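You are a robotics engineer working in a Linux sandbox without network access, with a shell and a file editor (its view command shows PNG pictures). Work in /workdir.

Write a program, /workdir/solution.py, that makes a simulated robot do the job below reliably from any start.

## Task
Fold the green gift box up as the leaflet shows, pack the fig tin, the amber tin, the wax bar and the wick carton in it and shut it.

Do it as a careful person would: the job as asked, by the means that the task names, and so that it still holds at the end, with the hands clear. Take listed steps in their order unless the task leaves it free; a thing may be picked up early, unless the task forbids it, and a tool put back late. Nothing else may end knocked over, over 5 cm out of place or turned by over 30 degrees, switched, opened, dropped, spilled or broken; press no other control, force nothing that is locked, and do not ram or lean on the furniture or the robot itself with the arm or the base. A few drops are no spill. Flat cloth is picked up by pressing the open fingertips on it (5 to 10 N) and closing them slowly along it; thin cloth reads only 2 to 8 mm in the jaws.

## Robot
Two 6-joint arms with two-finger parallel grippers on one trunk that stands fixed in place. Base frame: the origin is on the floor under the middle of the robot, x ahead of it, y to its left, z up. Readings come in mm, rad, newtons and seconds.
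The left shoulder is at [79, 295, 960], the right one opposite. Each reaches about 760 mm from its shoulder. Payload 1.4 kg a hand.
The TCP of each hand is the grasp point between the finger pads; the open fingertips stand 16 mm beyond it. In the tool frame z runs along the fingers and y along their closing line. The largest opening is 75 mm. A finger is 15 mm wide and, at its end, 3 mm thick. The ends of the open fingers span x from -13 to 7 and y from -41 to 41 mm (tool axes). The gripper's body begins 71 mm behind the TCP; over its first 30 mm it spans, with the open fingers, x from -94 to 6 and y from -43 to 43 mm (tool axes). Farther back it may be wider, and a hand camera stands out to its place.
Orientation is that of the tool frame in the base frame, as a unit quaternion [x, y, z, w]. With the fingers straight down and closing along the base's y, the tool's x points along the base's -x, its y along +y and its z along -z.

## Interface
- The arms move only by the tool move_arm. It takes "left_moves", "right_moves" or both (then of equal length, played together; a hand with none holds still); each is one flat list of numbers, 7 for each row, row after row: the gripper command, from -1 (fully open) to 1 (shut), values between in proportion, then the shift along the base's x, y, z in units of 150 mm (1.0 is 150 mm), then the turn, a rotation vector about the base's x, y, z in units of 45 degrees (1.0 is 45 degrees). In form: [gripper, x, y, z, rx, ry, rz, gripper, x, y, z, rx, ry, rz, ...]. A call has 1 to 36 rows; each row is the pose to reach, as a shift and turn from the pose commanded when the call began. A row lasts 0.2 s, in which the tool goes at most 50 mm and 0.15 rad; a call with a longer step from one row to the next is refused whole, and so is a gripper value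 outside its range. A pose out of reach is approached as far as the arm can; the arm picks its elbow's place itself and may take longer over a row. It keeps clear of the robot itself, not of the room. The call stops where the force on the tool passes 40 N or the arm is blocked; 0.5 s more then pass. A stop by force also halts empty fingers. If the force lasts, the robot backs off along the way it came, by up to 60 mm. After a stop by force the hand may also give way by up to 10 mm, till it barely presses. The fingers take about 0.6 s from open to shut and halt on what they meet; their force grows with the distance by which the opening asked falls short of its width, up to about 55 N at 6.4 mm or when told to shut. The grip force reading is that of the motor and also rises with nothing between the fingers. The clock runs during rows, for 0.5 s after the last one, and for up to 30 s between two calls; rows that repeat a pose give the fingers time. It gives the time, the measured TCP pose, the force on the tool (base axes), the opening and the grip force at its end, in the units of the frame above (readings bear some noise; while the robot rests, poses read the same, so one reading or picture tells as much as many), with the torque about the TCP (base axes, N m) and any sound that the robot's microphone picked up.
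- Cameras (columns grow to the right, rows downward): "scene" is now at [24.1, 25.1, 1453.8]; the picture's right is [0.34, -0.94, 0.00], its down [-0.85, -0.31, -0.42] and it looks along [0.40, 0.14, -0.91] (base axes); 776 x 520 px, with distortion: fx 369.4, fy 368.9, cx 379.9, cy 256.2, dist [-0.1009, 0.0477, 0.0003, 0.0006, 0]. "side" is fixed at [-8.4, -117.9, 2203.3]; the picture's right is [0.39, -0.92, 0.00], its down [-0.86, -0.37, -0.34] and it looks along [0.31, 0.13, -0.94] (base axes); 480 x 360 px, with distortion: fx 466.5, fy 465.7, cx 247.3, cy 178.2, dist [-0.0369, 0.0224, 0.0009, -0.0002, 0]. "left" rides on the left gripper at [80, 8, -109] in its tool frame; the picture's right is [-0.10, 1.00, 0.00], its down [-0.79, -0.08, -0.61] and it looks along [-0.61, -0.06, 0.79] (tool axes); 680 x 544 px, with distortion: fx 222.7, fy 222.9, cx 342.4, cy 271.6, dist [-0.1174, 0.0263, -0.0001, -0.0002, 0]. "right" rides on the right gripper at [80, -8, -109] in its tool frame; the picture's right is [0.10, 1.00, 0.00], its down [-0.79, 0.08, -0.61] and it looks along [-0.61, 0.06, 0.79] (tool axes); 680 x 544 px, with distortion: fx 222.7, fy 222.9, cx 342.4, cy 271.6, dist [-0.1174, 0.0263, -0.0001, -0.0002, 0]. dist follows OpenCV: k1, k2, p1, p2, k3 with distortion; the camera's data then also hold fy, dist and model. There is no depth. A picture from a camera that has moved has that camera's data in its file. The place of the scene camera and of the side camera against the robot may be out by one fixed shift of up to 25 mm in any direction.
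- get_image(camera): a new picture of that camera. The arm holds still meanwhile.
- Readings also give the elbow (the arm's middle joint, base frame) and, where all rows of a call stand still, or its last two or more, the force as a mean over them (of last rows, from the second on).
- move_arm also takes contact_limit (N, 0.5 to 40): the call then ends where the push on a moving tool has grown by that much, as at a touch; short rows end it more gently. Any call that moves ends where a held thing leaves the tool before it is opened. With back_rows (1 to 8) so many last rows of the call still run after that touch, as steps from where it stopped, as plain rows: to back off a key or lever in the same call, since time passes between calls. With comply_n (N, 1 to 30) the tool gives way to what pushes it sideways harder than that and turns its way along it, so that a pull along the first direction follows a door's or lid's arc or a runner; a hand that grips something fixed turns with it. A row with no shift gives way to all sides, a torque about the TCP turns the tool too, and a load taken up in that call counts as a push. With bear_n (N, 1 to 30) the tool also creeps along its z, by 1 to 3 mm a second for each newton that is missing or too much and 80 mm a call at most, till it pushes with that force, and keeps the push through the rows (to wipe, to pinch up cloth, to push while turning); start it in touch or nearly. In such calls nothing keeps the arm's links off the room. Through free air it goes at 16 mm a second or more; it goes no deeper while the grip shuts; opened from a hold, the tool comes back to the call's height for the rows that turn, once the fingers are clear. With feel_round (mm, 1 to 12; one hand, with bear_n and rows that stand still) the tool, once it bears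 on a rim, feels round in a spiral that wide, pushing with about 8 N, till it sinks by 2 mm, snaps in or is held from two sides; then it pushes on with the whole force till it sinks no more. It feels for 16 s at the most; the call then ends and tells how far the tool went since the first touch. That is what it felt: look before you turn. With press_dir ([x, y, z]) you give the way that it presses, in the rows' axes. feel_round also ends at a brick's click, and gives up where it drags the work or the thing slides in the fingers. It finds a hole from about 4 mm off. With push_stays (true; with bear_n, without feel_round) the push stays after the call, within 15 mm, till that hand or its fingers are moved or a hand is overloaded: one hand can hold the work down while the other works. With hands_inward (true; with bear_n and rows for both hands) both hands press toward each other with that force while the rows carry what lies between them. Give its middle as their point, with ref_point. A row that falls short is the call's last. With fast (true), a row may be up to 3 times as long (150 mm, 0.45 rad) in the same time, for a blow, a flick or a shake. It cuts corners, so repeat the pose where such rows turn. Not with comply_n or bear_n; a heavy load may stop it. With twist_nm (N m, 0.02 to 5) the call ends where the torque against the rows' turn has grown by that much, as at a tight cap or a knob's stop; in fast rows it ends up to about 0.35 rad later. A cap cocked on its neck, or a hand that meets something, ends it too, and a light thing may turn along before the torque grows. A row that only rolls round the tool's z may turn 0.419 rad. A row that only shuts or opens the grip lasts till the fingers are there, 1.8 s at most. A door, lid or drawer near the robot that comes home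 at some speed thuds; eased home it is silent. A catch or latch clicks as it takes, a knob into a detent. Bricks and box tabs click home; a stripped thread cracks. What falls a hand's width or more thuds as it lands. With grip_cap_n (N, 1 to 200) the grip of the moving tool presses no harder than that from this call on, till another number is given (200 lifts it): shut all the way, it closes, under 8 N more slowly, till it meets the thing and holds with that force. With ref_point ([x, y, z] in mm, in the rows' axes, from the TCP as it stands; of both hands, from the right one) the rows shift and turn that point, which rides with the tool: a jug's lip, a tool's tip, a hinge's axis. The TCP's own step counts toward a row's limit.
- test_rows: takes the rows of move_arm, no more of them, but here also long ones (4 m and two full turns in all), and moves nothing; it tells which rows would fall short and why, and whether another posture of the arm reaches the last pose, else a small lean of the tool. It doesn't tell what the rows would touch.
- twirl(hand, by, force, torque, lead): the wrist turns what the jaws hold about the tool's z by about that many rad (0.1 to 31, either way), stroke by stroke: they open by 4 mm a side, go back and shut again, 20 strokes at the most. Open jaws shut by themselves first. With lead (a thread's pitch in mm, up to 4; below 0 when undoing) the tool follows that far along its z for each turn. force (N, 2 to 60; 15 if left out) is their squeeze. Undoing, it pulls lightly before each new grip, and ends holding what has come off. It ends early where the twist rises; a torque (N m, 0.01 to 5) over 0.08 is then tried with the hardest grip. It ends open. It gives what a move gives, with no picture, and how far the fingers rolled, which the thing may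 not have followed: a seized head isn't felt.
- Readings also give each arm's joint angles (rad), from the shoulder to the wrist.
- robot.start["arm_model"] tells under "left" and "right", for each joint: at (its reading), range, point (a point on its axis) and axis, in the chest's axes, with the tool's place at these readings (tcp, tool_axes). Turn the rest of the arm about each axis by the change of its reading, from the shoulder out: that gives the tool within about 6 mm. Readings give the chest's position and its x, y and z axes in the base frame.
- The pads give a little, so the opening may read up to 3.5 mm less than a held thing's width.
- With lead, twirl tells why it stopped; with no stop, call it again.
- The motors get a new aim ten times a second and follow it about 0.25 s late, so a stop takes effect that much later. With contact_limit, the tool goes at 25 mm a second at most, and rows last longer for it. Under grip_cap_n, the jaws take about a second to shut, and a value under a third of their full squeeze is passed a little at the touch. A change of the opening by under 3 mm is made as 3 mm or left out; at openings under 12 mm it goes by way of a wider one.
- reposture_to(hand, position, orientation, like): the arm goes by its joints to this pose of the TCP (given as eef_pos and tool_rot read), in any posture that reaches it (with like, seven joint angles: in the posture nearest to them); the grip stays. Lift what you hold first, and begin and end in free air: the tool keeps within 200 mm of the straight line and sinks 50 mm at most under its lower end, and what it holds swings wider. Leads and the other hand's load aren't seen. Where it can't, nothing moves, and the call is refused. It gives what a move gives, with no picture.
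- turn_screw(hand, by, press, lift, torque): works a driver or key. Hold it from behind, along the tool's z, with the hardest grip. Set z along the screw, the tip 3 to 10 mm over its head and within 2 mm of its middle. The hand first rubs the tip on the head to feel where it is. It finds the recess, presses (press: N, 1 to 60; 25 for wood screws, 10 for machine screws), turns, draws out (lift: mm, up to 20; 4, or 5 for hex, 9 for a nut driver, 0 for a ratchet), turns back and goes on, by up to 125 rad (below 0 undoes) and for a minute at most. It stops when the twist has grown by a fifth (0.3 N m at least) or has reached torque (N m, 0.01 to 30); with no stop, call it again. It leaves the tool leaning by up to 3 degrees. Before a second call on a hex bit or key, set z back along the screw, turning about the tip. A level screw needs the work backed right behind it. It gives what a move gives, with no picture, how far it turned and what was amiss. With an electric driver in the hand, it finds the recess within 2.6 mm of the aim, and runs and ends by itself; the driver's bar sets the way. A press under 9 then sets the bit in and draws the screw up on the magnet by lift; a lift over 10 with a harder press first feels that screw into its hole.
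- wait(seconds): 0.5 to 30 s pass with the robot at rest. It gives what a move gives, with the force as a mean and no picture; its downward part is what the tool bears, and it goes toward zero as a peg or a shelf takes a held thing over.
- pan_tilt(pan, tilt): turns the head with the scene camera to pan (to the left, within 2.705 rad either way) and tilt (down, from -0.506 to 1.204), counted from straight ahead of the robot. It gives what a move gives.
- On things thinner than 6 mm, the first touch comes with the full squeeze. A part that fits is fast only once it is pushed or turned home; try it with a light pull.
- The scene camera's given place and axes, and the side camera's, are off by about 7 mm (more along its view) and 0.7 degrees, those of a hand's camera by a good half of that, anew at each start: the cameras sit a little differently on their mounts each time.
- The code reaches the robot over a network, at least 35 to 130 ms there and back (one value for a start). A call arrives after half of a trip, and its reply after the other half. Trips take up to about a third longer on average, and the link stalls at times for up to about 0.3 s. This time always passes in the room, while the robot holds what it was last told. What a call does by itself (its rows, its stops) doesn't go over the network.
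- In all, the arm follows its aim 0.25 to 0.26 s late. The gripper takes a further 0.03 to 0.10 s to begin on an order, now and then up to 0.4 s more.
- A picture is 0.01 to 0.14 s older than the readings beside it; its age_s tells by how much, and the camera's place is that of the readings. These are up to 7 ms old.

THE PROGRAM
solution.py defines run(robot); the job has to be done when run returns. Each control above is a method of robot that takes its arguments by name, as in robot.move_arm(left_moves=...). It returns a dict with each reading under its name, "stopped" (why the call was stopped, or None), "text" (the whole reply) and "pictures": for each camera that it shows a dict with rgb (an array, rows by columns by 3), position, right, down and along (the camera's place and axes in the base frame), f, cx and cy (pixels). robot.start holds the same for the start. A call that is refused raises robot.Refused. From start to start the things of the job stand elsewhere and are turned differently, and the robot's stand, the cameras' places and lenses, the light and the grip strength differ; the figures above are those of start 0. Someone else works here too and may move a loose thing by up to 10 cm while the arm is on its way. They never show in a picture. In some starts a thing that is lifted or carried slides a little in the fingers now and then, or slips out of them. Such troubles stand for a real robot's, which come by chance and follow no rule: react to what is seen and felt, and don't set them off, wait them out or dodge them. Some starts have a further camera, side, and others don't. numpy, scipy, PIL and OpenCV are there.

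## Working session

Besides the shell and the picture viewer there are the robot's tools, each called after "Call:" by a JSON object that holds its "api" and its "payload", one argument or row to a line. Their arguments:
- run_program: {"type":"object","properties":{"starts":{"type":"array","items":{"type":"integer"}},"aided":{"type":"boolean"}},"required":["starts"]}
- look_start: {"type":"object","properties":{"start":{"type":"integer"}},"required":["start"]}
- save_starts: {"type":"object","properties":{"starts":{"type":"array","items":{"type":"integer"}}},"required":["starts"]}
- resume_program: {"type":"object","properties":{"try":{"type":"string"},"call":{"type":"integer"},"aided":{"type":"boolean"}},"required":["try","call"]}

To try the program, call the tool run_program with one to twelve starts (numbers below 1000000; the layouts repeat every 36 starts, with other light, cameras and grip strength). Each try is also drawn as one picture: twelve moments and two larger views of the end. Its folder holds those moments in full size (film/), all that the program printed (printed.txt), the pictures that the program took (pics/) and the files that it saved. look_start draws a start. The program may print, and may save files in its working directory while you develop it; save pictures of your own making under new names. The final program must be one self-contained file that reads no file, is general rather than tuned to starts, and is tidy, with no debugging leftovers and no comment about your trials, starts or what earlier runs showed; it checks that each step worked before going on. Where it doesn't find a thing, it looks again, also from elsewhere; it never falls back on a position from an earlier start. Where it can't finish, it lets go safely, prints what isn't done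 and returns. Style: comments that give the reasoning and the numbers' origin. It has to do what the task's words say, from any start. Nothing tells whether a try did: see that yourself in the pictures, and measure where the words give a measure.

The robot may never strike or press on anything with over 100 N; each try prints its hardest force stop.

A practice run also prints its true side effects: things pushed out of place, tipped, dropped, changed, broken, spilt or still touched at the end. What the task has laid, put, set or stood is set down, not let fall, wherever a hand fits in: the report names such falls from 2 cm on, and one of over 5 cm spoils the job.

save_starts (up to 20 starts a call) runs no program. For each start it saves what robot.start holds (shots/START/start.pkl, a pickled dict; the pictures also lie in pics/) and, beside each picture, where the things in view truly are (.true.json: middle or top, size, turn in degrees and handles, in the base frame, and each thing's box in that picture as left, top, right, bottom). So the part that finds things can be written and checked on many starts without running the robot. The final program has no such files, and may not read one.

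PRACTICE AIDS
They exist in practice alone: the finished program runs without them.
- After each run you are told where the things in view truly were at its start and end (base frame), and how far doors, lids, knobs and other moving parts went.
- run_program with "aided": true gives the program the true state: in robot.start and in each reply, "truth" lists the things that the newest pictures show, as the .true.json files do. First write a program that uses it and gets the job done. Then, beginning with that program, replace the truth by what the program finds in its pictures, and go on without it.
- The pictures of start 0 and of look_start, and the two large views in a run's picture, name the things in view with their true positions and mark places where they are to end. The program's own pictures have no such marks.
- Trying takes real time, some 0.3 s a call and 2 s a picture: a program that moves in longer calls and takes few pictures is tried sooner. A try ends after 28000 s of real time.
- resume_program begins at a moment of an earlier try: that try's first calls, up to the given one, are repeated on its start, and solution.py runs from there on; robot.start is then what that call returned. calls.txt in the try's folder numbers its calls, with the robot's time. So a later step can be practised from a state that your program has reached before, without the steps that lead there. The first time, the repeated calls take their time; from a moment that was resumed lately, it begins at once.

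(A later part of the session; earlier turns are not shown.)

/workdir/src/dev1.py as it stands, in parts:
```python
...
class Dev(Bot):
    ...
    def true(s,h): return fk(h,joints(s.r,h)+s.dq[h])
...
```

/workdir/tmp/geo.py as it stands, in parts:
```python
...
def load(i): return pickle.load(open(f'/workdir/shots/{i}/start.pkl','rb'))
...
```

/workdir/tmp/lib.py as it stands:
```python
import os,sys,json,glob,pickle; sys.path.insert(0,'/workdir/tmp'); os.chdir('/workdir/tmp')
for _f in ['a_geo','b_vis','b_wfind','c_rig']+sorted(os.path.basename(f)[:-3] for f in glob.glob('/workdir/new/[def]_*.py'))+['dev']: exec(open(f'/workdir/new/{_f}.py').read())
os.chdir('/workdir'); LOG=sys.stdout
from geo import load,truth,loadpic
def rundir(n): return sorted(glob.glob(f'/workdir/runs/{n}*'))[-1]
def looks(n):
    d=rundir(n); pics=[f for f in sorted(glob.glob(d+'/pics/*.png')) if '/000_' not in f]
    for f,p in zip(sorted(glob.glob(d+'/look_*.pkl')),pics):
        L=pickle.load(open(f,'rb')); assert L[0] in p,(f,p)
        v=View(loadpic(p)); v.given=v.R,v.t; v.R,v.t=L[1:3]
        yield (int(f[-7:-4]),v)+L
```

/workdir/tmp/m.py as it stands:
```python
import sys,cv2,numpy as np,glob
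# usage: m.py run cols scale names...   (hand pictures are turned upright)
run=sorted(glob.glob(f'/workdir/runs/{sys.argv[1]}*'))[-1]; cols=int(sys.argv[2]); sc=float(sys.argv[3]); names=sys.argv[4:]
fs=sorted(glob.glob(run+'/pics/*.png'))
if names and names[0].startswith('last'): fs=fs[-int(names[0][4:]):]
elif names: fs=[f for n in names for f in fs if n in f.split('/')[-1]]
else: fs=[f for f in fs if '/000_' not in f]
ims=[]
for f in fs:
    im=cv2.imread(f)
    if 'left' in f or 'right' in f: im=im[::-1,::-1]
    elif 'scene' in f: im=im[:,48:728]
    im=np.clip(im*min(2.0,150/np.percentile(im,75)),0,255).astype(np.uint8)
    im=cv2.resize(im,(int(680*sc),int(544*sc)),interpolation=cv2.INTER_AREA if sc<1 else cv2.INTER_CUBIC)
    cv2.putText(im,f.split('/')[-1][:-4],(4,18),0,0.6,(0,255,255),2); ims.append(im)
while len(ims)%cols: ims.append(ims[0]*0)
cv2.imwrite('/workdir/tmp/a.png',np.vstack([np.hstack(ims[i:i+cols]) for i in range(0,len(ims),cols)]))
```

```bash
cd /workdir; ./T 099 "SAVED wings" "FINAL" 150 150
```

```text
303  r [338 -126 30] is [339 -130 28] F [-3 -1 -2] w48.3 g10  
304  r [338 -126 6] is [338 -133 3] F [-0 0 4] w48.3 g10  
305  r [338 -126 7] is [337 -134 4] F [0 2 -2] w64.2 g0  
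306  r [338 -126 70] is [337 -129 68] F [0 -1 -3] w64.2 g0  
   sight 307 fig tin 0.82 [235 -318 183] off [-4 -2] z 749.0 tilt 0
  => pack the fig tin False | rs=92 rfe=90 ls=89 lfe=90 rbe=92 fw=89 lbe=91 wt=90 iw=90 bw=17 rw=94 lw=95 l=6 f=54
TRY pack the fig tin 1 call 307
308  r [335 -131 55] is [335 -133 51] F [0 -1 1] w71.2 g0  
   sight 309 fig tin 0.93 [234 -320 86] off [-5 -5] z 749.0 tilt 0
310  r [338 -132 7] is [337 -137 4] F [-1 1 2] w71.2 g0  
311  r [338 -132 7] is [337 -139 2] F [-1 -0 1] w48.3 g16  
312  r [-23 -42 71] is [-20 -44 70] F [0 -1 -0] w48.3 g16  
   look 313 r  112/175 [2 1 -1] box [361 20] -89 off [-11 2 -2] 0.1  
314  r [-23 -42 30] is [-22 -45 29] F [0 0 1] w48.3 g15  
315  r [-23 -42 6] is [-23 -45 7] F [1 -0 3] w48.3 g16  
316  r [-23 -42 7] is [-23 -45 7] F [1 -1 1] w54.3 g0  bw=16
317  r [-23 -42 70] is [-23 -46 65] F [1 -0 -2] w54.3 g0  
   sight 318 fig tin 0.95 [313 49 73] off [-4 5] z 752.0 tilt 0
  => pack the fig tin True | rs=90 rfe=90 ls=89 lfe=90 rbe=92 fw=89 lbe=91 wt=90 iw=90 bw=16 rw=94 lw=95 l=6 f=54
TRY pack the amber tin 0 call 318
319  r [344 -50 55] is [346 -55 52] F [-1 -0 1] w71.2 g0  l=6
   sight 320 amber tin 0.97 [384 -336 171] off [-5 -5] z 749.0 tilt 0
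BLOCKED the amber tin is not where it was
321  r [346 -55 52] is [346 -59 47] F [-0 2 -0] w75.0 g0  
322  r [244 -7 168] is [245 -12 164] F [-0 -4 -2] w75.0 g0  
   sight 323 amber tin 0.95 [390 -337 93] off [-4 -5] z 749.0 tilt 0
  => pack the amber tin False | rs=90 rfe=90 ls=89 lfe=90 rbe=92 fw=89 lbe=91 wt=90 iw=90 bw=16 rw=94 lw=95 l=6 f=54
TRY pack the amber tin 1 call 323
324  r [357 23 55] is [357 19 52] F [-0 0 1] w72.0 g0  
   sight 325 amber tin 0.96 [390 -337 36] off [-5 -5] z 749.0 tilt 0
326  r [357 22 7] is [356 18 4] F [-1 -1 2] w72.0 g0  
327  r [357 22 7] is [357 16 2] F [-0 -2 1] w48.3 g15  
328  r [30 -42 125] is [30 -48 122] F [4 -4 -2] w48.3 g15  
   look 329 r  148/169 [-1 1 0] box [360 19] -89 off [-11 1 -2] 0.1  
330  r [30 -42 30] is [30 -47 25] F [1 -2 2] w48.3 g14  
331  r [30 -42 6] is [26 -44 13] F [2 -1 9] w48.3 g9  
332  r [30 -42 7] is [27 -45 9] F [0 -1 2] w54.3 g0  rs=90 BOX[370 18 741 -89 0]
333  r [30 -42 70] is [31 -48 66] F [-1 -1 -3] w54.3 g0  
   sight 334 amber tin 0.79 [314 17 58] off [-3 16] z 762.0 tilt 27
  => pack the amber tin True | rs=90 rfe=90 ls=89 lfe=90 rbe=92 fw=89 lbe=91 wt=90 iw=90 bw=16 rw=94 lw=95 l=6 f=54
TRY pack the wax bar 0 call 334
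335  r [244 -6 169] is [244 -9 165] F [-0 -3 -1] w54.3 g0  
336  l [-325 -52 55] is [-325 -53 54] F [1 -0 2] w58.1 g0  
   sight 337 wax bar 0.97 [301 343 46] off [-9 1] z 749.0 tilt 0
338  l [-325 -53 7] is [-326 -55 6] F [2 1 2] w58.1 g0  
339  l [-325 -53 7] is [-325 -55 5] F [0 -1 1] w35.7 g9  
340  l [3 49 71] is [3 49 68] F [-2 -1 1] w35.7 g10  
   look 341 l  179/218 [-2 1 0] box [360 19] -89 off [-10 1 -2] -0.3  
342  l [3 49 30] is [1 47 30] F [1 1 2] w35.7 g9  
343  l [3 49 6] is [4 48 8] F [-1 0 3] w35.7 g9  
344  l [3 49 7] is [3 48 7] F [0 1 1] w41.6 g0  
345  l [3 49 70] is [3 47 66] F [0 1 -2] w41.6 g0  
   sight 346 wax bar 0.92 [408 6 92] off [2 -12] z 751.0 tilt 0
  => pack the wax bar True | rs=90 rfe=90 ls=89 lfe=90 rbe=92 fw=89 lbe=91 wt=90 iw=90 bw=16 rw=94 lw=95 l=6 f=54
TRY pack the wick carton 0 call 346
347  l [-222 -128 55] is [-220 -129 54] F [0 -1 1] w50.7 g0  
   sight 348 wick carton 0.97 [231 242 85] off [-4 1] z 749.0 tilt 0
349  l [-225 -127 7] is [-226 -129 6] F [1 -0 2] w50.7 g0  
350  l [-225 -127 7] is [-225 -130 5] F [0 1 1] w29.3 g13  
351  l [3 6 71] is [3 6 69] F [-3 -3 1] w29.3 g13  
   look 352 l  156/185 [1 -0 -0] box [360 19] -89 off [-11 1 -2] 0.7  
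353  l [3 7 30] is [4 5 29] F [0 -1 1] w29.3 g13  
354  l [3 7 6] is [4 7 8] F [0 0 2] w29.3 g13  
355  l [3 7 7] is [4 5 7] F [1 1 0] w35.1 g0  
356  l [3 7 70] is [3 5 66] F [-1 -0 -1] w35.1 g0  
   sight 357 wick carton 0.91 [366 7 92] off [0 -8] z 751.0 tilt 0
  => pack the wick carton True | rs=90 rfe=90 ls=89 lfe=90 rbe=92 fw=89 lbe=91 wt=90 iw=90 bw=16 rw=94 lw=95 l=6 f=54
SAVED pack at call 357
358  l [-206 1 144] is [-207 1 141] F [0 -0 -2] w35.1 g0  
   look 359 s  432/470  box [360 19] -90 off [-11 1 -2] 0.5  
TRY shut the lid 0 call 359
360  r [306 -0 130] is [305 -4 125] F [-0 1 2]  
   look 361 r  401/454 [-2 2 2] box [359 18] -90 off [-12 -0 -2] 0.5  
362  l [-98 75 77] is [-95 75 75] F [-1 -3 2] w25.3 g0  
   look 363 l  206/225 [0 2 1] box [359 18] -89 off [-12 -0 -2] 0.5  
364  l [-60 75 44] is [-60 74 43] F [-1 1 2] w25.3 g0  
365  l [-60 75 44] is [-60 74 43] F [-1 -1 3] w14.4 g2  
366  l [-60 75 44] is [-65 72 32] F [-0 -2 6] w14.1 g1  bw=21 iw=84 l=8 wt=96 BOX[371 10 779 -90 36]
367  r [226 2 20] is [225 -2 21] F [1 1 0]  
368  r [171 2 118] is [170 -1 115] F [0 -1 -4]  
369  r [66 -0 150] is [66 -3 146] F [3 -3 -0]  bw=48 l=10
370  r [38 -31 160] is [37 -33 157] F [0 1 -3] w54.3 g0  bw=34 BOX[367 32 793 -98 53]
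371  r [38 -31 159] is [40 -36 150] F [1 -1 -0] w54.3 g0  
372  r [33 -31 154] is [39 -39 140] F [0 0 -3] w46.9 g0  
373  r [23 -31 147] is [33 -40 132] F [2 -2 1] w41.0 g0  bw=40 BOX[367 34 794 -98 55]
374  r [18 -31 142] is [30 -40 126] F [3 -3 0] w37.0 g0  
375  r [-2 -31 129] is [22 -44 110] F [4 -3 1] w37.0 g0  bw=42 BOX[364 46 794 -105 55]
376  r [-18 -31 112] is [20 -43 108] F [7 -3 7] w36.7 g0  bw=55
377  r [-27 -31 97] is [15 -50 94] F [8 -5 5] w36.7 g0  bw=80 BOX[362 60 787 -114 45]
378  r [-32 -31 87] is [18 -51 93] F [8 -4 5] w36.5 g0  bw=89 BOX[361 58 785 -114 43]
379  r [-35 -31 78] is [15 -50 97] F [9 -5 9] w36.3 g0  bw=91 lbe=93 BOX[362 59 787 -114 45]
380  r [-37 -31 72] is [12 -47 101] F [9 -4 11] w36.3 g0  lbe=100 rbe=100 BOX[362 61 788 -114 46]
381  r [-39 -31 64] is [12 -47 101] F [11 -7 14] w35.9 g0  lbe=111 rbe=111
382  l [-105 75 84] is [-122 98 62] F [-2 4 -7] w23.0 g7  l=37 BOX[385 113 782 -116 20]
    STOP 383 row 7 (left hand): the held thing left the tool; the comman
384  l [-207 2 116] is [-209 2 116] F [1 3 -1] w21.9 g0  l=30 lbe=95 rbe=95 wt=94 BOX[381 140 741 -106 0]
385  r [-44 -31 69] is [-39 -33 63] F [-3 2 -1] w48.3 g0  bw=80 l=18 lbe=92 rbe=93 BOX[386 145 741 -103 0]
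386  r [-46 -31 63] is [-41 -35 57] F [1 -0 3] w48.3 g0  
387  r [-46 -31 57] is [-40 -35 50] F [1 -1 2] w48.3 g0  
388  r [-46 -31 57] is [-31 -42 36] F [1 -0 2] w48.3 g0  bw=76
389  r [-45 -31 74] is [-41 -33 67] F [1 -0 -2] w48.3 g0  BOX[389 151 742 -103 1]
390  r [242 -3 116] is [243 -3 116] F [-1 -3 0] w48.3 g0  bw=46 l=15
   look 391 s RAISED 59/349  box [359 18] -89 off [-30 -134 -2] 13.5 bw=90(46) f=90(54) l=90(15) lw=90(95) rw=90(94) OFF
   look 394 s  274/394  box [370 130] -104 off [-19 -22 -2] -0.6 bw=67(46) f=53(54) l=-4(15) lw=98(95) rw=92(94) 
  => shut the lid False | rs=90 rfe=90 ls=90 lfe=90 rbe=93 fw=89 lbe=92 wt=94 iw=85 bw=46 rw=94 lw=95 l=15 f=54
TRY shut the lid 1 call 394
395  l [-62 0 80] is [-61 -1 80] F [-1 -3 0] w35.7 g0  
   look 396 l  158/187 [23 -0 0] box [378 152] -103 off [-11 0 -2] 0.4 l=9(15) OFF
397  l [-63 0 22] is [-61 -5 24] F [1 -4 2] w35.7 g0  bw=41 l=13
398  l [-63 0 22] is [-62 -6 22] F [1 -1 1] w7.2 g59  iw=86
399  l [-63 0 22] is [-65 -5 22] F [-3 -3 0] w7.0 g58  BOX[371 24 742 -89 0]
   look 400 s  335/416  box [358 23] -89 off [-13 -1 -3] -0.1  
401  l [-62 -0 22] is [-62 0 22] F [1 1 0] w24.1 g0  
402  l [-105 0 80] is [-106 -2 79] F [2 4 -1] w24.1 g0  
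403  l [-202 3 236] is [-202 2 233] F [0 -1 -2] w24.1 g0  
404  r [306 0 130] is [305 -3 128] F [-1 -0 0]  
   look 405 r  246/265 [0 -1 0] box [358 23] -89 off [-13 -1 -2] 0.2  
406  l [-98 75 77] is [-98 74 77] F [-0 -4 1] w27.2 g0  
   look 407 l  200/232 [0 -0 1] box [358 23] -89 off [-13 -1 -2] 0.2  
408  l [-60 75 44] is [-61 73 45] F [-1 -1 1] w27.2 g0  
409  l [-60 75 44] is [-61 73 44] F [-1 1 1] w14.2 g0  
410  l [-60 75 44] is [-61 73 41] F [-1 -0 8] w13.5 g17  
411  r [196 2 89] is [197 1 90] F [1 -0 2]  
412  r [168 2 120] is [168 3 119] F [1 1 -2]  
413  r [66 -0 150] is [66 -1 148] F [2 -3 0]  bw=77 l=20
414  r [38 -31 160] is [39 -31 158] F [0 1 -3] w54.3 g0  l=22
415  r [38 -31 159] is [40 -31 155] F [1 -2 0] w54.3 g0  f=58
416  r [33 -31 154] is [34 -31 150] F [0 -1 -0] w47.1 g1  f=67 l=29
417  r [23 -31 147] is [22 -30 142] F [-0 0 3] w41.6 g1  f=82 l=39
418  r [18 -31 142] is [18 -30 138] F [1 -2 3] w38.8 g1  bw=74 f=84 l=47
419  r [-2 -31 129] is [7 -30 127] F [3 -2 4] w38.8 g1  f=94 l=56
420  r [-18 -31 112] is [5 -31 118] F [5 -3 7] w37.6 g2  f=114 rbe=97
421  r [-27 -31 97] is [2 -31 111] F [4 -2 9] w37.6 g2  f=123 lw=93 rbe=101 rw=92
422  r [-32 -31 87] is [2 -31 105] F [5 -3 8] w37.8 g3  f=128 rbe=103
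423  r [-35 -31 78] is [2 -31 99] F [5 -2 7] w37.8 g3  rbe=104
424  r [-37 -31 72] is [1 -30 97] F [5 -3 8] w37.8 g3  f=130
425  r [-39 -31 64] is [0 -30 94] F [1 -1 9] w38.2 g4  ls=90 rbe=106
426  l [-105 75 84] is [-106 73 81] F [0 1 -2] w22.2 g0  bw=82 f=132 l=57
427  l [-201 5 116] is [-202 4 116] F [-0 3 -0] w22.2 g0  bw=85 f=134 l=69 rbe=94
428  r [-44 -31 69] is [-26 -28 91] F [1 -2 15] w52.1 g23  bw=91 f=104 l=63 rbe=91 rw=88
    STOP 429 row 3 (right hand): the force on the tool passed its limit 
429  r [-46 -31 63] is [-37 -25 82] F [3 -3 18] w48.1 g0 ['stops so far: 1, the hardest at 40 N', 'stopped in row 3 (right hand): the force on the too
BLOCKED stopped in row 3 (right hand): the force on the tool passed its limit at 40 N (the readings are from after the stop); the commanded pose is no
430  r [-37 -25 82] is [-46 -23 87] F [-1 0 0] w75.0 g0 ['stops so far: 1, the hardest at 40 N'] f=94 l=79
431  r [248 -5 116] is [246 -8 116] F [-2 -5 1] w75.0 g0 ['stops so far: 1, the hardest at 40 N'] bw=79 f=85 l=56 rbe=89 BOX[406 -191 741 -63 0]
   look 432 s RAISED 32/404  box [358 23] -89 off [-48 214 -2] -25.8 bw=90(79) f=90(85) l=90(56) lw=90(93) rw=90(88) OFF
   look 435 s RAISED 121/293  box [444 -272] -154 off [42 -74 -2] -92.0 bw=90(48) f=90(78) l=90(41) lw=90(93) rw=90(88) OFF
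END Unfinished the box is not in any state that is known

FINAL rs=90 rfe=90 ls=90 lfe=90 rbe=89 fw=89 lbe=92 wt=93 iw=86 bw=48 rw=88 lw=93 l=41 f=78 [-33 -57 11] [-34 -57 30] [-14 47 10] [-10 3 10] calls 436
```

```bash
cd /workdir; ls runs/083*; ./T 083 "" "FINAL" 60 140 | tail -45; ls shots/0 shots/0/pics; python - <<'E'
import json
d=json.load(open('/workdir/shots/0/pics/000_scene.true.json'))
t=d['things'] if isinstance(d,dict) else d
for x in t: print(x)
if isinstance(d,dict): print({k:v for k,v in d.items() if k!='things'})
E
```

```text
calls.txt
film
film.png
log.txt
look_355.pkl
look_357.pkl
pics
printed.txt
solution.py
state_tucked.pkl
359  l [-60 75 44] is [-60 73 42] F [-1 -3 3] w16.0 g16  
360  l [-60 75 44] is [-60 73 39] F [-0 -1 8] w16.0 g14  
362  r [224 2 29] is [225 2 29] F [1 0 2]  
363  r [181 2 108] is [182 2 103] F [1 0 -2]  bw=42 l=2
364  r [66 -0 150] is [67 -3 147] F [2 -3 0]  bw=85 l=7 BOX[382 24 743 -87 1]
       [84.9, 7.2, 54.7, 95.3, 96.7] 
366  r [38 -31 160] is [39 -31 158] F [1 -0 -3] w54.0 g0  l=10
       [84.9, 9.8, 54.7, 95.3, 96.7] 
368  r [38 -31 159] is [39 -31 155] F [1 -1 1] w54.0 g0  f=60
369  r [33 -31 154] is [34 -31 151] F [0 -0 0] w47.1 g1  f=75 l=15 BOX[382 24 741 -87 0]
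370  r [23 -31 147] is [23 -30 145] F [1 -3 3] w41.6 g2  f=88 l=22
371  r [18 -31 142] is [14 -29 142] F [1 -3 3] w38.8 g2  f=91 l=28
      105 [84.9, 27.5, 91.1, 95.3, 96.7] 
373  r [-2 -31 129] is [1 -31 123] F [2 -2 3] w38.8 g1  l=56
      125 [84.9, 55.8, 91.4, 94.9, 96.7] 
375  r [-18 -31 112] is [-6 -31 115] F [2 -1 6] w36.3 g2  f=107 lw=93
      138 [84.9, 56.5, 106.9, 93.2, 96.6] 
377  r [-27 -31 97] is [-10 -30 109] F [4 -4 6] w36.3 g3  f=113 l=58
      148 [84.9, 57.7, 112.6, 93.7, 96.6] 
379  r [-32 -31 87] is [-14 -30 102] F [3 -3 9] w36.3 g2  f=115 l=59 ls=90
      154 [84.9, 59.2, 115.3, 94.2, 96.5] 
381  r [-35 -31 78] is [-24 -32 75] F [4 -3 1] w36.3 g2  f=122 l=76 lw=95
      159 [84.9, 75.6, 122.0, 95.2, 96.2] 
383  r [-37 -31 71] is [-25 -31 71] F [5 -2 2] w36.3 g1  l=78
      163 [84.9, 78.0, 121.9, 95.0, 96.1] 
385  r [-39 -31 64] is [-27 -31 65] F [4 -3 2] w36.3 g3  l=81
      168 [84.9, 81.4, 121.5, 94.7, 95.9] 
SAVED tucked at call 387
388  l [-105 75 84] is [-107 75 79] F [-0 1 -2] w21.7 g0  bw=86
389  l [-200 -4 116] is [-202 -5 112] F [1 2 -1] w21.7 g0  
390  r [-44 -31 69] is [-42 -31 66] F [-3 3 -1] w47.7 g0  bw=90 f=91 l=89
       [89.9, 89.1, 91.0, 94.6, 95.8] 
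392  r [-46 -31 63] is [-42 -34 60] F [1 -0 3] w47.7 g0  f=87 l=93
       [89.3, 93.2, 86.9, 94.6, 95.8] 
394  r [-46 -31 57] is [-44 -34 59] F [1 -1 7] w47.7 g0  
       [90.5, 92.5, 87.8, 94.6, 95.8] 
396  r [-46 -31 57] is [-43 -35 57] F [1 -0 12] w47.5 g0  
       [90.5, 92.5, 87.8, 94.6, 95.8] 
398  r [-45 -31 74] is [-42 -32 68] F [0 -1 -2] w47.7 g0  bw=88
      up [87.5, 93.2, 86.5, 94.6, 95.8] 
400  r [-42 -32 170] is [-41 -32 164] F [-1 -0 -2] w47.7 g0  
      off [87.5, 93.2, 86.5, 94.6, 95.8] 
      later [87.5, 93.2, 86.5, 94.6, 95.8] 
      later [87.5, 93.2, 86.5, 94.6, 95.8] 
      later [87.5, 93.2, 86.5, 94.6, 95.8] 
shots/0:
pics
start.pkl

shots/0/pics:
000_left.json
000_left.png
000_left.true.json
000_right.json
000_right.png
000_right.true.json
000_scene.json
000_scene.png
000_scene.true.json
000_side.json
000_side.png
000_side.true.json
{'name': 'green gift box', 'centre': [463.0, 64.0, 741.0], 'size': [172.0, 131.0, 2.0], 'yaw': -139.0, 'tilt': 0, 'foot_top_z': [740.0, 742.0], 'box': [382, 184, 464, 263]}
{'name': 'fig tin', 'centre': [475.0, -266.0, 749.0], 'size': [49.0, 49.0, 19.0], 'yaw': -104.0, 'tilt': 0, 'foot_top_z': [740.0, 759.0], 'box': [554, 249, 579, 273]}
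{'name': 'green gift box inside', 'top': [464.0, 63.0, 742.0], 'size': [146.0, 96.0], 'yaw': -139.0}
{'name': 'amber tin', 'centre': [344.0, -116.0, 749.0], 'size': [49.0, 49.0, 19.0], 'yaw': 149.0, 'tilt': 0, 'foot_top_z': [740.0, 759.0], 'box': [475, 279, 500, 304]}
{'name': 'wax bar', 'centre': [602.0, 284.0, 749.0], 'size': [70.0, 36.0, 18.0], 'yaw': -70.0, 'tilt': 0, 'foot_top_z': [740.0, 758.0]}
{'name': 'wick carton', 'centre': [424.0, 386.0, 749.0], 'size': [88.0, 30.0, 18.0], 'yaw': 168.0, 'tilt': 0, 'foot_top_z': [740.0, 758.0], 'box': [269, 181, 297, 211]}
{'name': 'green gift box inner wall', 'centre': [370.0, 174.0, 741.0], 'handles': [[360.0, 186.0, 741.0]], 'moves': 'turns', 'axis': [0.76, 0.65, 0.0], 'pivot': [386.0, 156.0, 741.0], 'now': -0.0, 'shut_open': [90.0, 0.0], 'box': [341, 208, 385, 275]}
{'name': 'green gift box wall top', 'centre': [387.0, 153.0, 741.0], 'moves': 'turns', 'axis': [0.76, 0.65, 0.0], 'pivot': [389.0, 151.0, 741.0], 'now': -0.0, 'shut_open': [90.0, 0.0], 'box': [360, 207, 388, 270]}
{'name': 'green gift box front wall', 'centre': [405.0, 133.0, 741.0], 'moves': 'turns', 'axis': [0.76, 0.65, 0.0], 'pivot': [421.0, 114.0, 741.0], 'now': -0.0, 'shut_open': [90.0, 0.0], 'box': [362, 200, 409, 271]}
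{'name': 'green gift box right front ear', 'centre': [320.0, 63.0, 741.0], 'handles': [[308.0, 83.0, 741.0]], 'moves': 'turns', 'axis': [0.76, 0.65, 0.0], 'pivot': [338.0, 40.0, 741.0], 'now': -0.0, 'shut_open': [90.0, 0.0], 'box': [385, 263, 418, 287]}
{'name': 'green gift box left front ear', 'centre': [488.0, 206.0, 741.0], 'handles': [[465.0, 217.0, 741.0]], 'moves': 'turns', 'axis': [0.76, 0.65, 0.0], 'pivot': [507.0, 184.0, 741.0], 'now': -0.0, 'shut_open': [90.0, 0.0], 'box': [353, 184, 382, 207]}
{'name': 'green gift box right side', 'centre': [379.0, -7.0, 741.0], 'moves': 'turns', 'axis': [-0.65, 0.76, 0.0], 'pivot': [398.0, 8.0, 741.0], 'now': -0.0, 'shut_open': [90.0, 0.0], 'box': [410, 245, 472, 282]}
{'name': 'green gift box left side', 'centre': [548.0, 136.0, 741.0], 'moves': 'turns', 'axis': [0.65, -0.76, 0.0], 'pivot': [529.0, 120.0, 741.0], 'now': -0.0, 'shut_open': [90.0, 0.0], 'box': [376, 170, 431, 200]}
{'name': 'kettle switch', 'centre': [557.0, -737.0, 838.0], 'handles': [[553.0, -740.0, 842.0]], 'moves': 'turns', 'axis': [0.5, -0.87, 0.0], 'pivot': [591.0, -718.0, 838.0], 'now': 0.0, 'shut_open': [0.0, 14.0]}
{'name': 'green gift box back wall', 'centre': [522.0, -4.0, 741.0], 'moves': 'turns', 'axis': [-0.76, -0.65, 0.0], 'pivot': [506.0, 15.0, 741.0], 'now': -0.0, 'shut_open': [90.0, 0.0], 'box': [433, 179, 483, 244]}
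{'name': 'kettle lid', 'centre': [655.0, -685.0, 1015.0], 'handles': [[654.0, -669.0, 1038.0]], 'moves': 'turns', 'axis': [1.0, 0.0, 0.0], 'pivot': [654.0, -744.0, 1015.0], 'now': -0.0, 'shut_open': [0.0, 82.0]}
{'time_s': 0.0}
```

View /workdir/runs/099_start13/film.png

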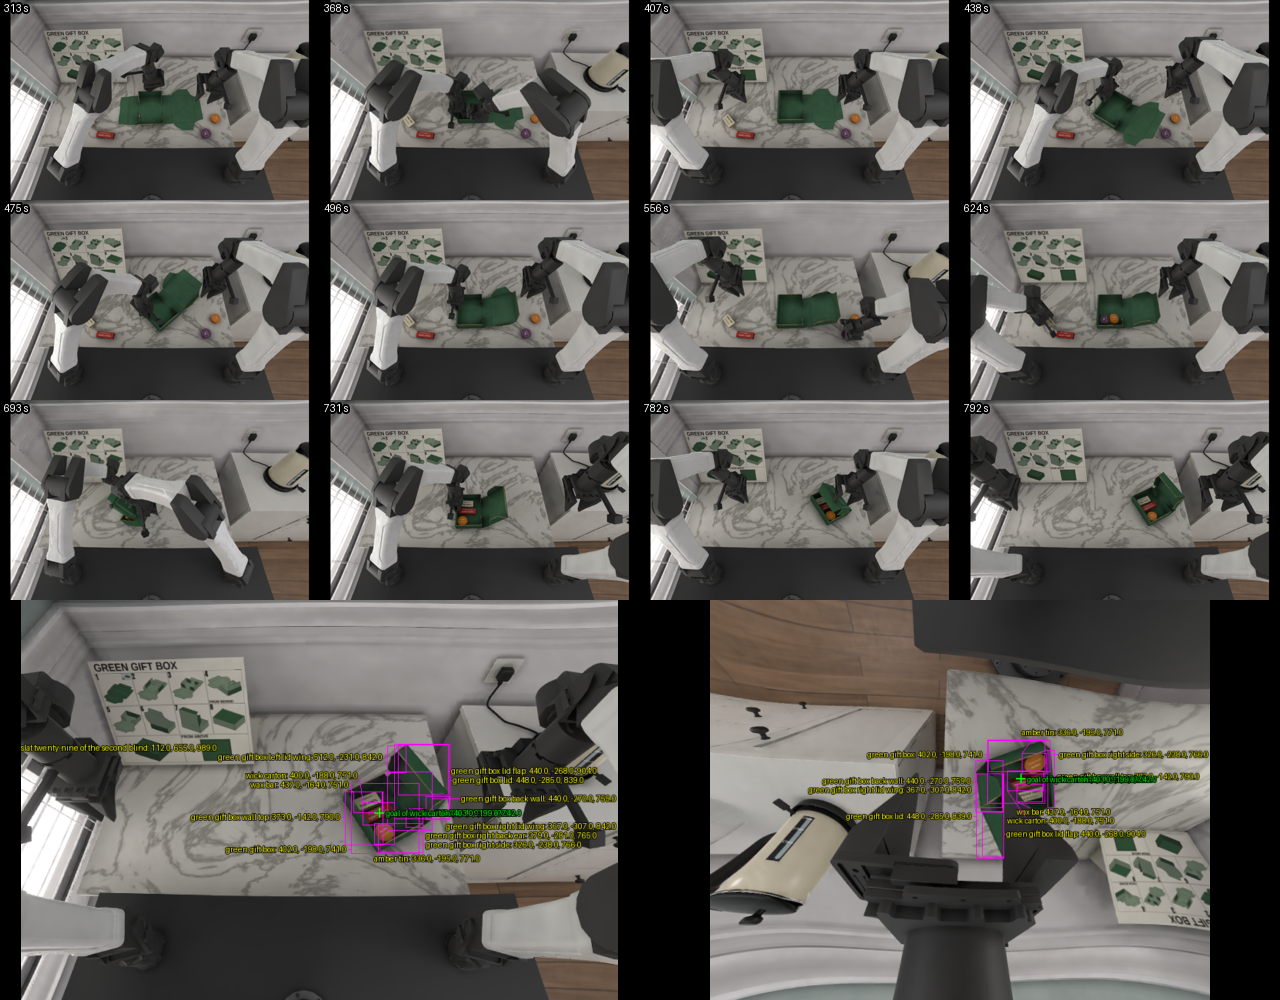

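```bash
cd /workdir; python tmp/m.py 099 3 0.62 309 313 329 341 352 357; head -c 600 runs/099_start13/calls.txt; cat new/e_plan.py
```

```text
1 1.4 s reposture_to
2 2.5 s reposture_to
3 3.6 s pan_tilt
4 3.7 s get_image
5 7.1 s move_arm
6 7.1 s get_image
7 11.2 s move_arm
8 11.2 s get_image
9 16.1 s move_arm
10 16.2 s get_image
11 18.6 s move_arm
12 18.7 s get_image
13 21.4 s move_arm
14 23.9 s move_arm
15 24.0 s get_image
16 27.9 s move_arm
17 27.9 s get_image
18 32.8 s move_arm
19 32.9 s get_image
20 35.4 s move_arm
21 35.4 s get_image
22 37.9 s move_arm
23 41.3 s move_arm
24 43.1 s move_arm
25 43.1 s get_image
26 45.7 s move_arm
27 47.9 s move_arm
28 50.0 s move_arm
29 52.1 s move_arm
30 54.5 s move_arm
31 56.0 s move_arm
32 58.0 # ---------------------------------------------------------------- planning

def inside_table(rig, points):
    """How far points lie inside the table's edges."""
    return np.minimum(points[..., :2] - rig.table, rig.table + TABLE_SIZE - points[..., :2]).min(-1)


def off_leaflet(rig, points):
    """How far points stay off the leaflet and the space behind it."""
    x, y, z = ((points - (*rig.leaflet[:2], TABLE)) @ rz(rig.leaflet[2])).T
    c, s = SHEET[1, 2], SHEET[1, 0]
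    return np.max([z * s - x * c, -y, y - SHEET_SIZE[0], z - SHEET_SIZE[1] * c], 0).min()


def margin(rig, hand, p, R):
    """How safe a pose is: 1 with ample reach and room, 0 at a limit. Walls and furniture stand some
    100 mm beyond the table's ends and right behind it."""
    points = np.vstack([p + HULL @ R.T, p])
    x, y = (points[:, :2] - rig.table).T
    return min(leeway(hand, p, R) / 0.15, room(p, R) / 10, off_leaflet(rig, points) / 25,
               (TABLE_SIZE[0] - x.max()) / 20, (y.min() + 100) / 20, (TABLE_SIZE[1] + 100 - y.max()) / 20)


class Rehearsal(Rig):
    """Goes through moves without the robot, and notes what they ask of the hands and where the card is."""

    def __init__(self, pose, folds, moves):
        self.x, self.P, self.stand = np.zeros(36), np.zeros((36, 36)), np.array(pose, float)
        self.folds, self.play, self.parked = {**dict.fromkeys(FOLDS, 0), **folds}, {}, set(HANDS)
        self.aim, self.clamped, self.moments, self.card, self.pressed = {}, False, [], [], [self.stand * (1, 1, 0)]
        self.place(pose)
        moves(self)

    def pose(self, hand, x=None):
        return self.aim[hand][:2]

    def look(self, name, loose=None, guesses=()):
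        self.card.append(self.rims())
        for guess in guesses[:1] * (len(guesses) == 2):
            self.folds.update(guess)

    def park(self, hand):
        self.parked.add(hand)

    def move(self, ways, **_):
        self.parked -= set(ways)
        for hand, way in ways.items():
            for waypoint in way:
                self.aim[hand] = p, R, _, wrench = waypoint
                self.pressed += [p + R @ TIP] * int(wrench[2] < -5.5)
                self.moments.append([(name, *self.pose(name)) for name in (hand, OTHER[hand]) if name not in self.parked])

    def drive(self, hand, way, most, **_):
        self.move({hand: way})
        return 0

    def opening(self, hand):
        return 0

    def unsure(self, *_):
        pass

    def shift(self, pose):
        """The turn and shift that take the rehearsal to another pose of the box."""
        B = rz(pose[2] - self.stand[2])
        return B, (*pose[:2], 0) - B @ (*self.stand[:2], 0)

    def margin(self, rig, pose, least=-np.inf):
        """The least margin of all moments, up to 1; the count ends once it is below least."""
        B, t = self.shift(pose)
        worst = min(1, off_leaflet(rig, np.vstack(self.card) @ B.T + t) / 20, inside_table(rig, self.pressed @ B.T + t).min() / 8)
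        for moment in self.moments:
            poses = [(hand, B @ p + t, B @ R) for hand, p, R in moment]
            worst = min(worst, margin(rig, *poses[0]))
            if len(poses) == 2 and min(leeway(*pose) for pose in poses) > -9:
                worst = min(worst, (cdist(bones(*poses[0]), bones(*poses[1])).min() - APART) / 20)
            if worst < least:
                break
        return worst

    def footprint(self, pose):
        """Points of the table that the card covers or that the hands pass lower over than a tin is high."""
        points = np.vstack([*self.card, *(np.vstack([p + HULL @ R.T, p + R @ TIP]) for (_, p, R), *_ in self.moments)])
        B, t = self.shift(pose)
        return (points[points[:, 2] < TABLE + 34] @ B.T + t)[:, :2]


APART = 100


def choose_stand(rig, rehearsal, wish):
    """The pose of the box at which the rehearsed moves have the best margin, less a price for its
    distance from a wish."""
    poses = np.array(list(product(range(320, 451, 10), range(-100, 121, 20), rehearsal.stand[2] + np.array([-8, 0, 8]))))
    prices = np.linalg.norm((poses - wish) / (300, 300, 40), axis=1)
    best = -np.inf, wish
    for price, pose in zip(np.sort(prices), poses[prices.argsort()]):
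        if 1 - price > best[0]:
            best = max(best, (rehearsal.margin(rig, pose, best[0] + price) - price, pose), key=lambda option: option[0])
    return best[1]


def swept(folds, start, end):
    """Points of the table that the card covers on its way from one pose to another."""
    points = rim_points(frames(folds), RIM_POINT[::5], RIM_PANEL[::5])
    points = np.vstack([points[points[:, 2] < 34], (0, 0, 0), (175, 0, 0) if not folds.get("back wall") else (0, 0, 0)])
    return np.vstack([(points @ rz(yaw).T)[:, :2] + (x, y) for x, y, yaw in np.linspace(start, end, 16)])
```

View /workdir/tmp/a.png

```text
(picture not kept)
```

```bash
cd /workdir; ls runs/099_start13/pics/*.png | xargs -n1 basename | tr '\n' ' ' | tail -c 900; echo; cat tmp/v.py; grep -n "def fit_mount" -A32 new/b_vis.py; grep -n "class View" -A42 new/b_vis.py
```

```text
257_scene.png 259_left.png 263_scene.png 265_right.png 273_scene.png 275_scene.png 277_right.png 283_right.png 285_scene.png 287_scene.png 289_right.png 295_right.png 297_scene.png 299_scene.png 301_right.png 307_right.png 309_scene.png 311_scene.png 316_right.png 328_right.png 330_right.png 341_right.png 343_right.png 352_scene.png 354_right.png 358_right.png 363_right.png 365_right.png 368_scene.png 370_right.png 374_right.png 379_right.png 382_left.png 387_left.png 392_left.png 394_left.png 398_left.png 403_left.png 406_scene.png 408_right.png 410_left.png 439_scene.png 442_scene.png 444_left.png 448_scene.png 453_right.png 455_left.png 481_scene.png 484_scene.png 485_scene.png 
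# v.py run n... : draws looks (prior=cyan not shown; fit=magenta)
exec(open('/workdir/tmp/lib.py').read())
ims=[]; d=rundir(sys.argv[1]); pics=[f for f in sorted(glob.glob(d+'/pics/*.png')) if '/000_' not in f]
def look(n):
    L=pickle.load(open(d+'/look_%03d.pkl'%n,'rb')); calls=[l for l in open(d+'/calls.txt') if 'get_image' in l]
    k=[int(l.split()[0].rstrip(':')) for l in calls]; k=k[len(k)-len(pics):]; v=View(loadpic(pics[k.index(L[1])])); v.given=v.R,v.t; v.R,v.t=L[2:4]; return v,L
if __name__=='__main__':
  for n in map(int,sys.argv[2:]):
    v,L=look(n)
    if L[7]: v.R,v.t=turned(L[7][0][3:])@v.R,v.t+L[7][0][:3]
    im=draw(v,L[7][1] if L[7] else L[5]); ims.append(cv2.resize(im[::-1,::-1] if L[0]!='scene' else im[:,48:728],(680,544)))
  cv2.imwrite('tmp/a.png',np.hstack(ims)[...,::-1])
189:def fit_mount(view, R0, t0):
190-    """The pose of a hand's camera in the tool frame, from the open fingers in its picture."""
191-    points, along, outside = finger_rims()
192-
193-    def project(x, p=points):
194-        view.R, view.t = turned(np.radians(x[3:])) @ R0, t0 + x[:3]
195-        return view.project(p)
196-
197-    x = np.zeros(6)
198-    px = project(x)
199-    normal = (project(x, points + along) - px)[:, ::-1] * [1, -1]
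200-    normal *= (np.sign((normal * (project(x, points + outside) - px)).sum(1)) / np.linalg.norm(normal, axis=1))[:, None]
201-    tries = np.array([(a, b, s) for a in np.arange(-18, 19, 1.5) for b in np.arange(-21, 22, 1.5)
202-                      for s in np.arange(0.92, 1.09, 0.02)])
203-    tries = px.mean(0) + (px - px.mean(0)) * tries[:, 2, None, None] + tries[:, None, :2]
204-    rise = np.log((view.colours(tries + 1.5 * normal)[..., 1] + 15) / (view.colours(tries - 1.5 * normal)[..., 1] + 15))
205-    px = tries[np.clip(rise, -0.1, 0.3).sum(1).argmax()]
206-    weight = np.diag(np.repeat([3, 0.3], 3) ** -2.0)
207-    for reach in (3, 2, 2):
208-        s = np.arange(-reach - 1, reach + 1.1, 0.5)
209-        level = view.colours(px[:, None] + normal[:, None] * s[:, None])[..., 1] + 15
210-        rise = (level[:, 4:] - level[:, :-4]) / level.mean(1, keepdims=True)
211-        found, offset = peak(rise, rise, s[2:-2], 0.1)
212-        seen = px + normal * offset[:, None]
213-        for soft in (3, 1, 0.5, 0.5):
214-            miss = ((seen - project(x)) * normal).sum(1)
215-            J = np.stack([((project(x + 0.01 * e) - project(x)) * normal).sum(1) / 0.01 for e in np.eye(6)], 1)
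216-            w = 2 * found / (1 + (miss / soft) ** 2)
217-            x += np.linalg.solve(weight + (J.T * w) @ J, J.T @ (w * miss) - weight @ x)
218-        px = project(x)
219-    return view.R, view.t, np.mean(found & (np.abs(miss) < 1))
220-
221-
3:class View:
4-    """A picture with its lens and the camera's pose (axes R: right, down, along; place t)."""
5-
6-    def __init__(self, picture):
7-        self.focal = np.array([picture["f"], picture["fy"]])
8-        self.centre = np.array([picture["cx"], picture["cy"]])
9-        self.dist = np.array(picture["dist"], float)
10-        self.R = np.array([picture["right"], picture["down"], picture["along"]], float).T
11-        self.t = np.array(picture["position"], float)
12-        # The bright greys (table top, walls) give the colour cast, which is taken out.
13-        rgb = picture["rgb"].astype(np.float32)
14-        some = rgb[::4, ::4].reshape(-1, 3)
15-        level = some.mean(1) + 1
16-        grey = (level > np.percentile(level, 60)) & (some.max(1) < 245) & (np.ptp(some, axis=1) < 0.3 * level)
17-        cast = np.median(some[grey] / level[grey, None], axis=0) if grey.sum() > 50 else np.ones(3, np.float32)
18-        self.rgb = cv2.GaussianBlur(rgb / cast, (0, 0), 0.7)
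19-        self.light = np.percentile(level, 80)
20-
21-    def project(self, points):
22-        c = (points - self.t) @ self.R
23-        x, y = (c[..., i] / np.maximum(c[..., 2], 1e-3) for i in (0, 1))
24-        k1, k2, p1, p2, k3 = self.dist
25-        r2 = np.minimum(x * x + y * y, 9)
26-        s = 1 + r2 * (k1 + r2 * (k2 + r2 * k3))
27-        return self.centre + self.focal * np.stack([x * s + 2 * p1 * x * y + p2 * (r2 + 2 * x * x),
28-                                                    y * s + 2 * p2 * x * y + p1 * (r2 + 2 * y * y)], -1)
29-
30-    def rays(self, px):
31-        (fx, fy), (cx, cy) = self.focal, self.centre
32-        flat = cv2.undistortPoints(px[:, None], np.array([[fx, 0, cx], [0, fy, cy], [0, 0, 1]]), self.dist)[:, 0]
33-        rays = np.c_[flat, np.ones(len(flat))] @ self.R.T
34-        return rays / np.linalg.norm(rays, axis=1, keepdims=True)
35-
36-    def shows(self, points, border=4):
37-        px, rays = self.project(points), points - self.t
38-        ahead = rays @ self.R[:, 2] > 0.4 * np.linalg.norm(rays, axis=-1)
39-        return ahead & (px > border).all(-1) & (px < np.array(self.rgb.shape[1::-1]) - 1 - border).all(-1)
40-
41-    def colours(self, px):
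42-        px = px.astype(np.float32)
43-        return cv2.remap(self.rgb, px[..., 0], px[..., 1], cv2.INTER_LINEAR, borderMode=cv2.BORDER_REPLICATE)
44-
45-    def gradient(self, points):
```

```bash
cd /workdir; python tmp/m.py 099 3 0.62 354_ 358_ 374_ 387_ 398_ 403_
```

```text
(no output)
```

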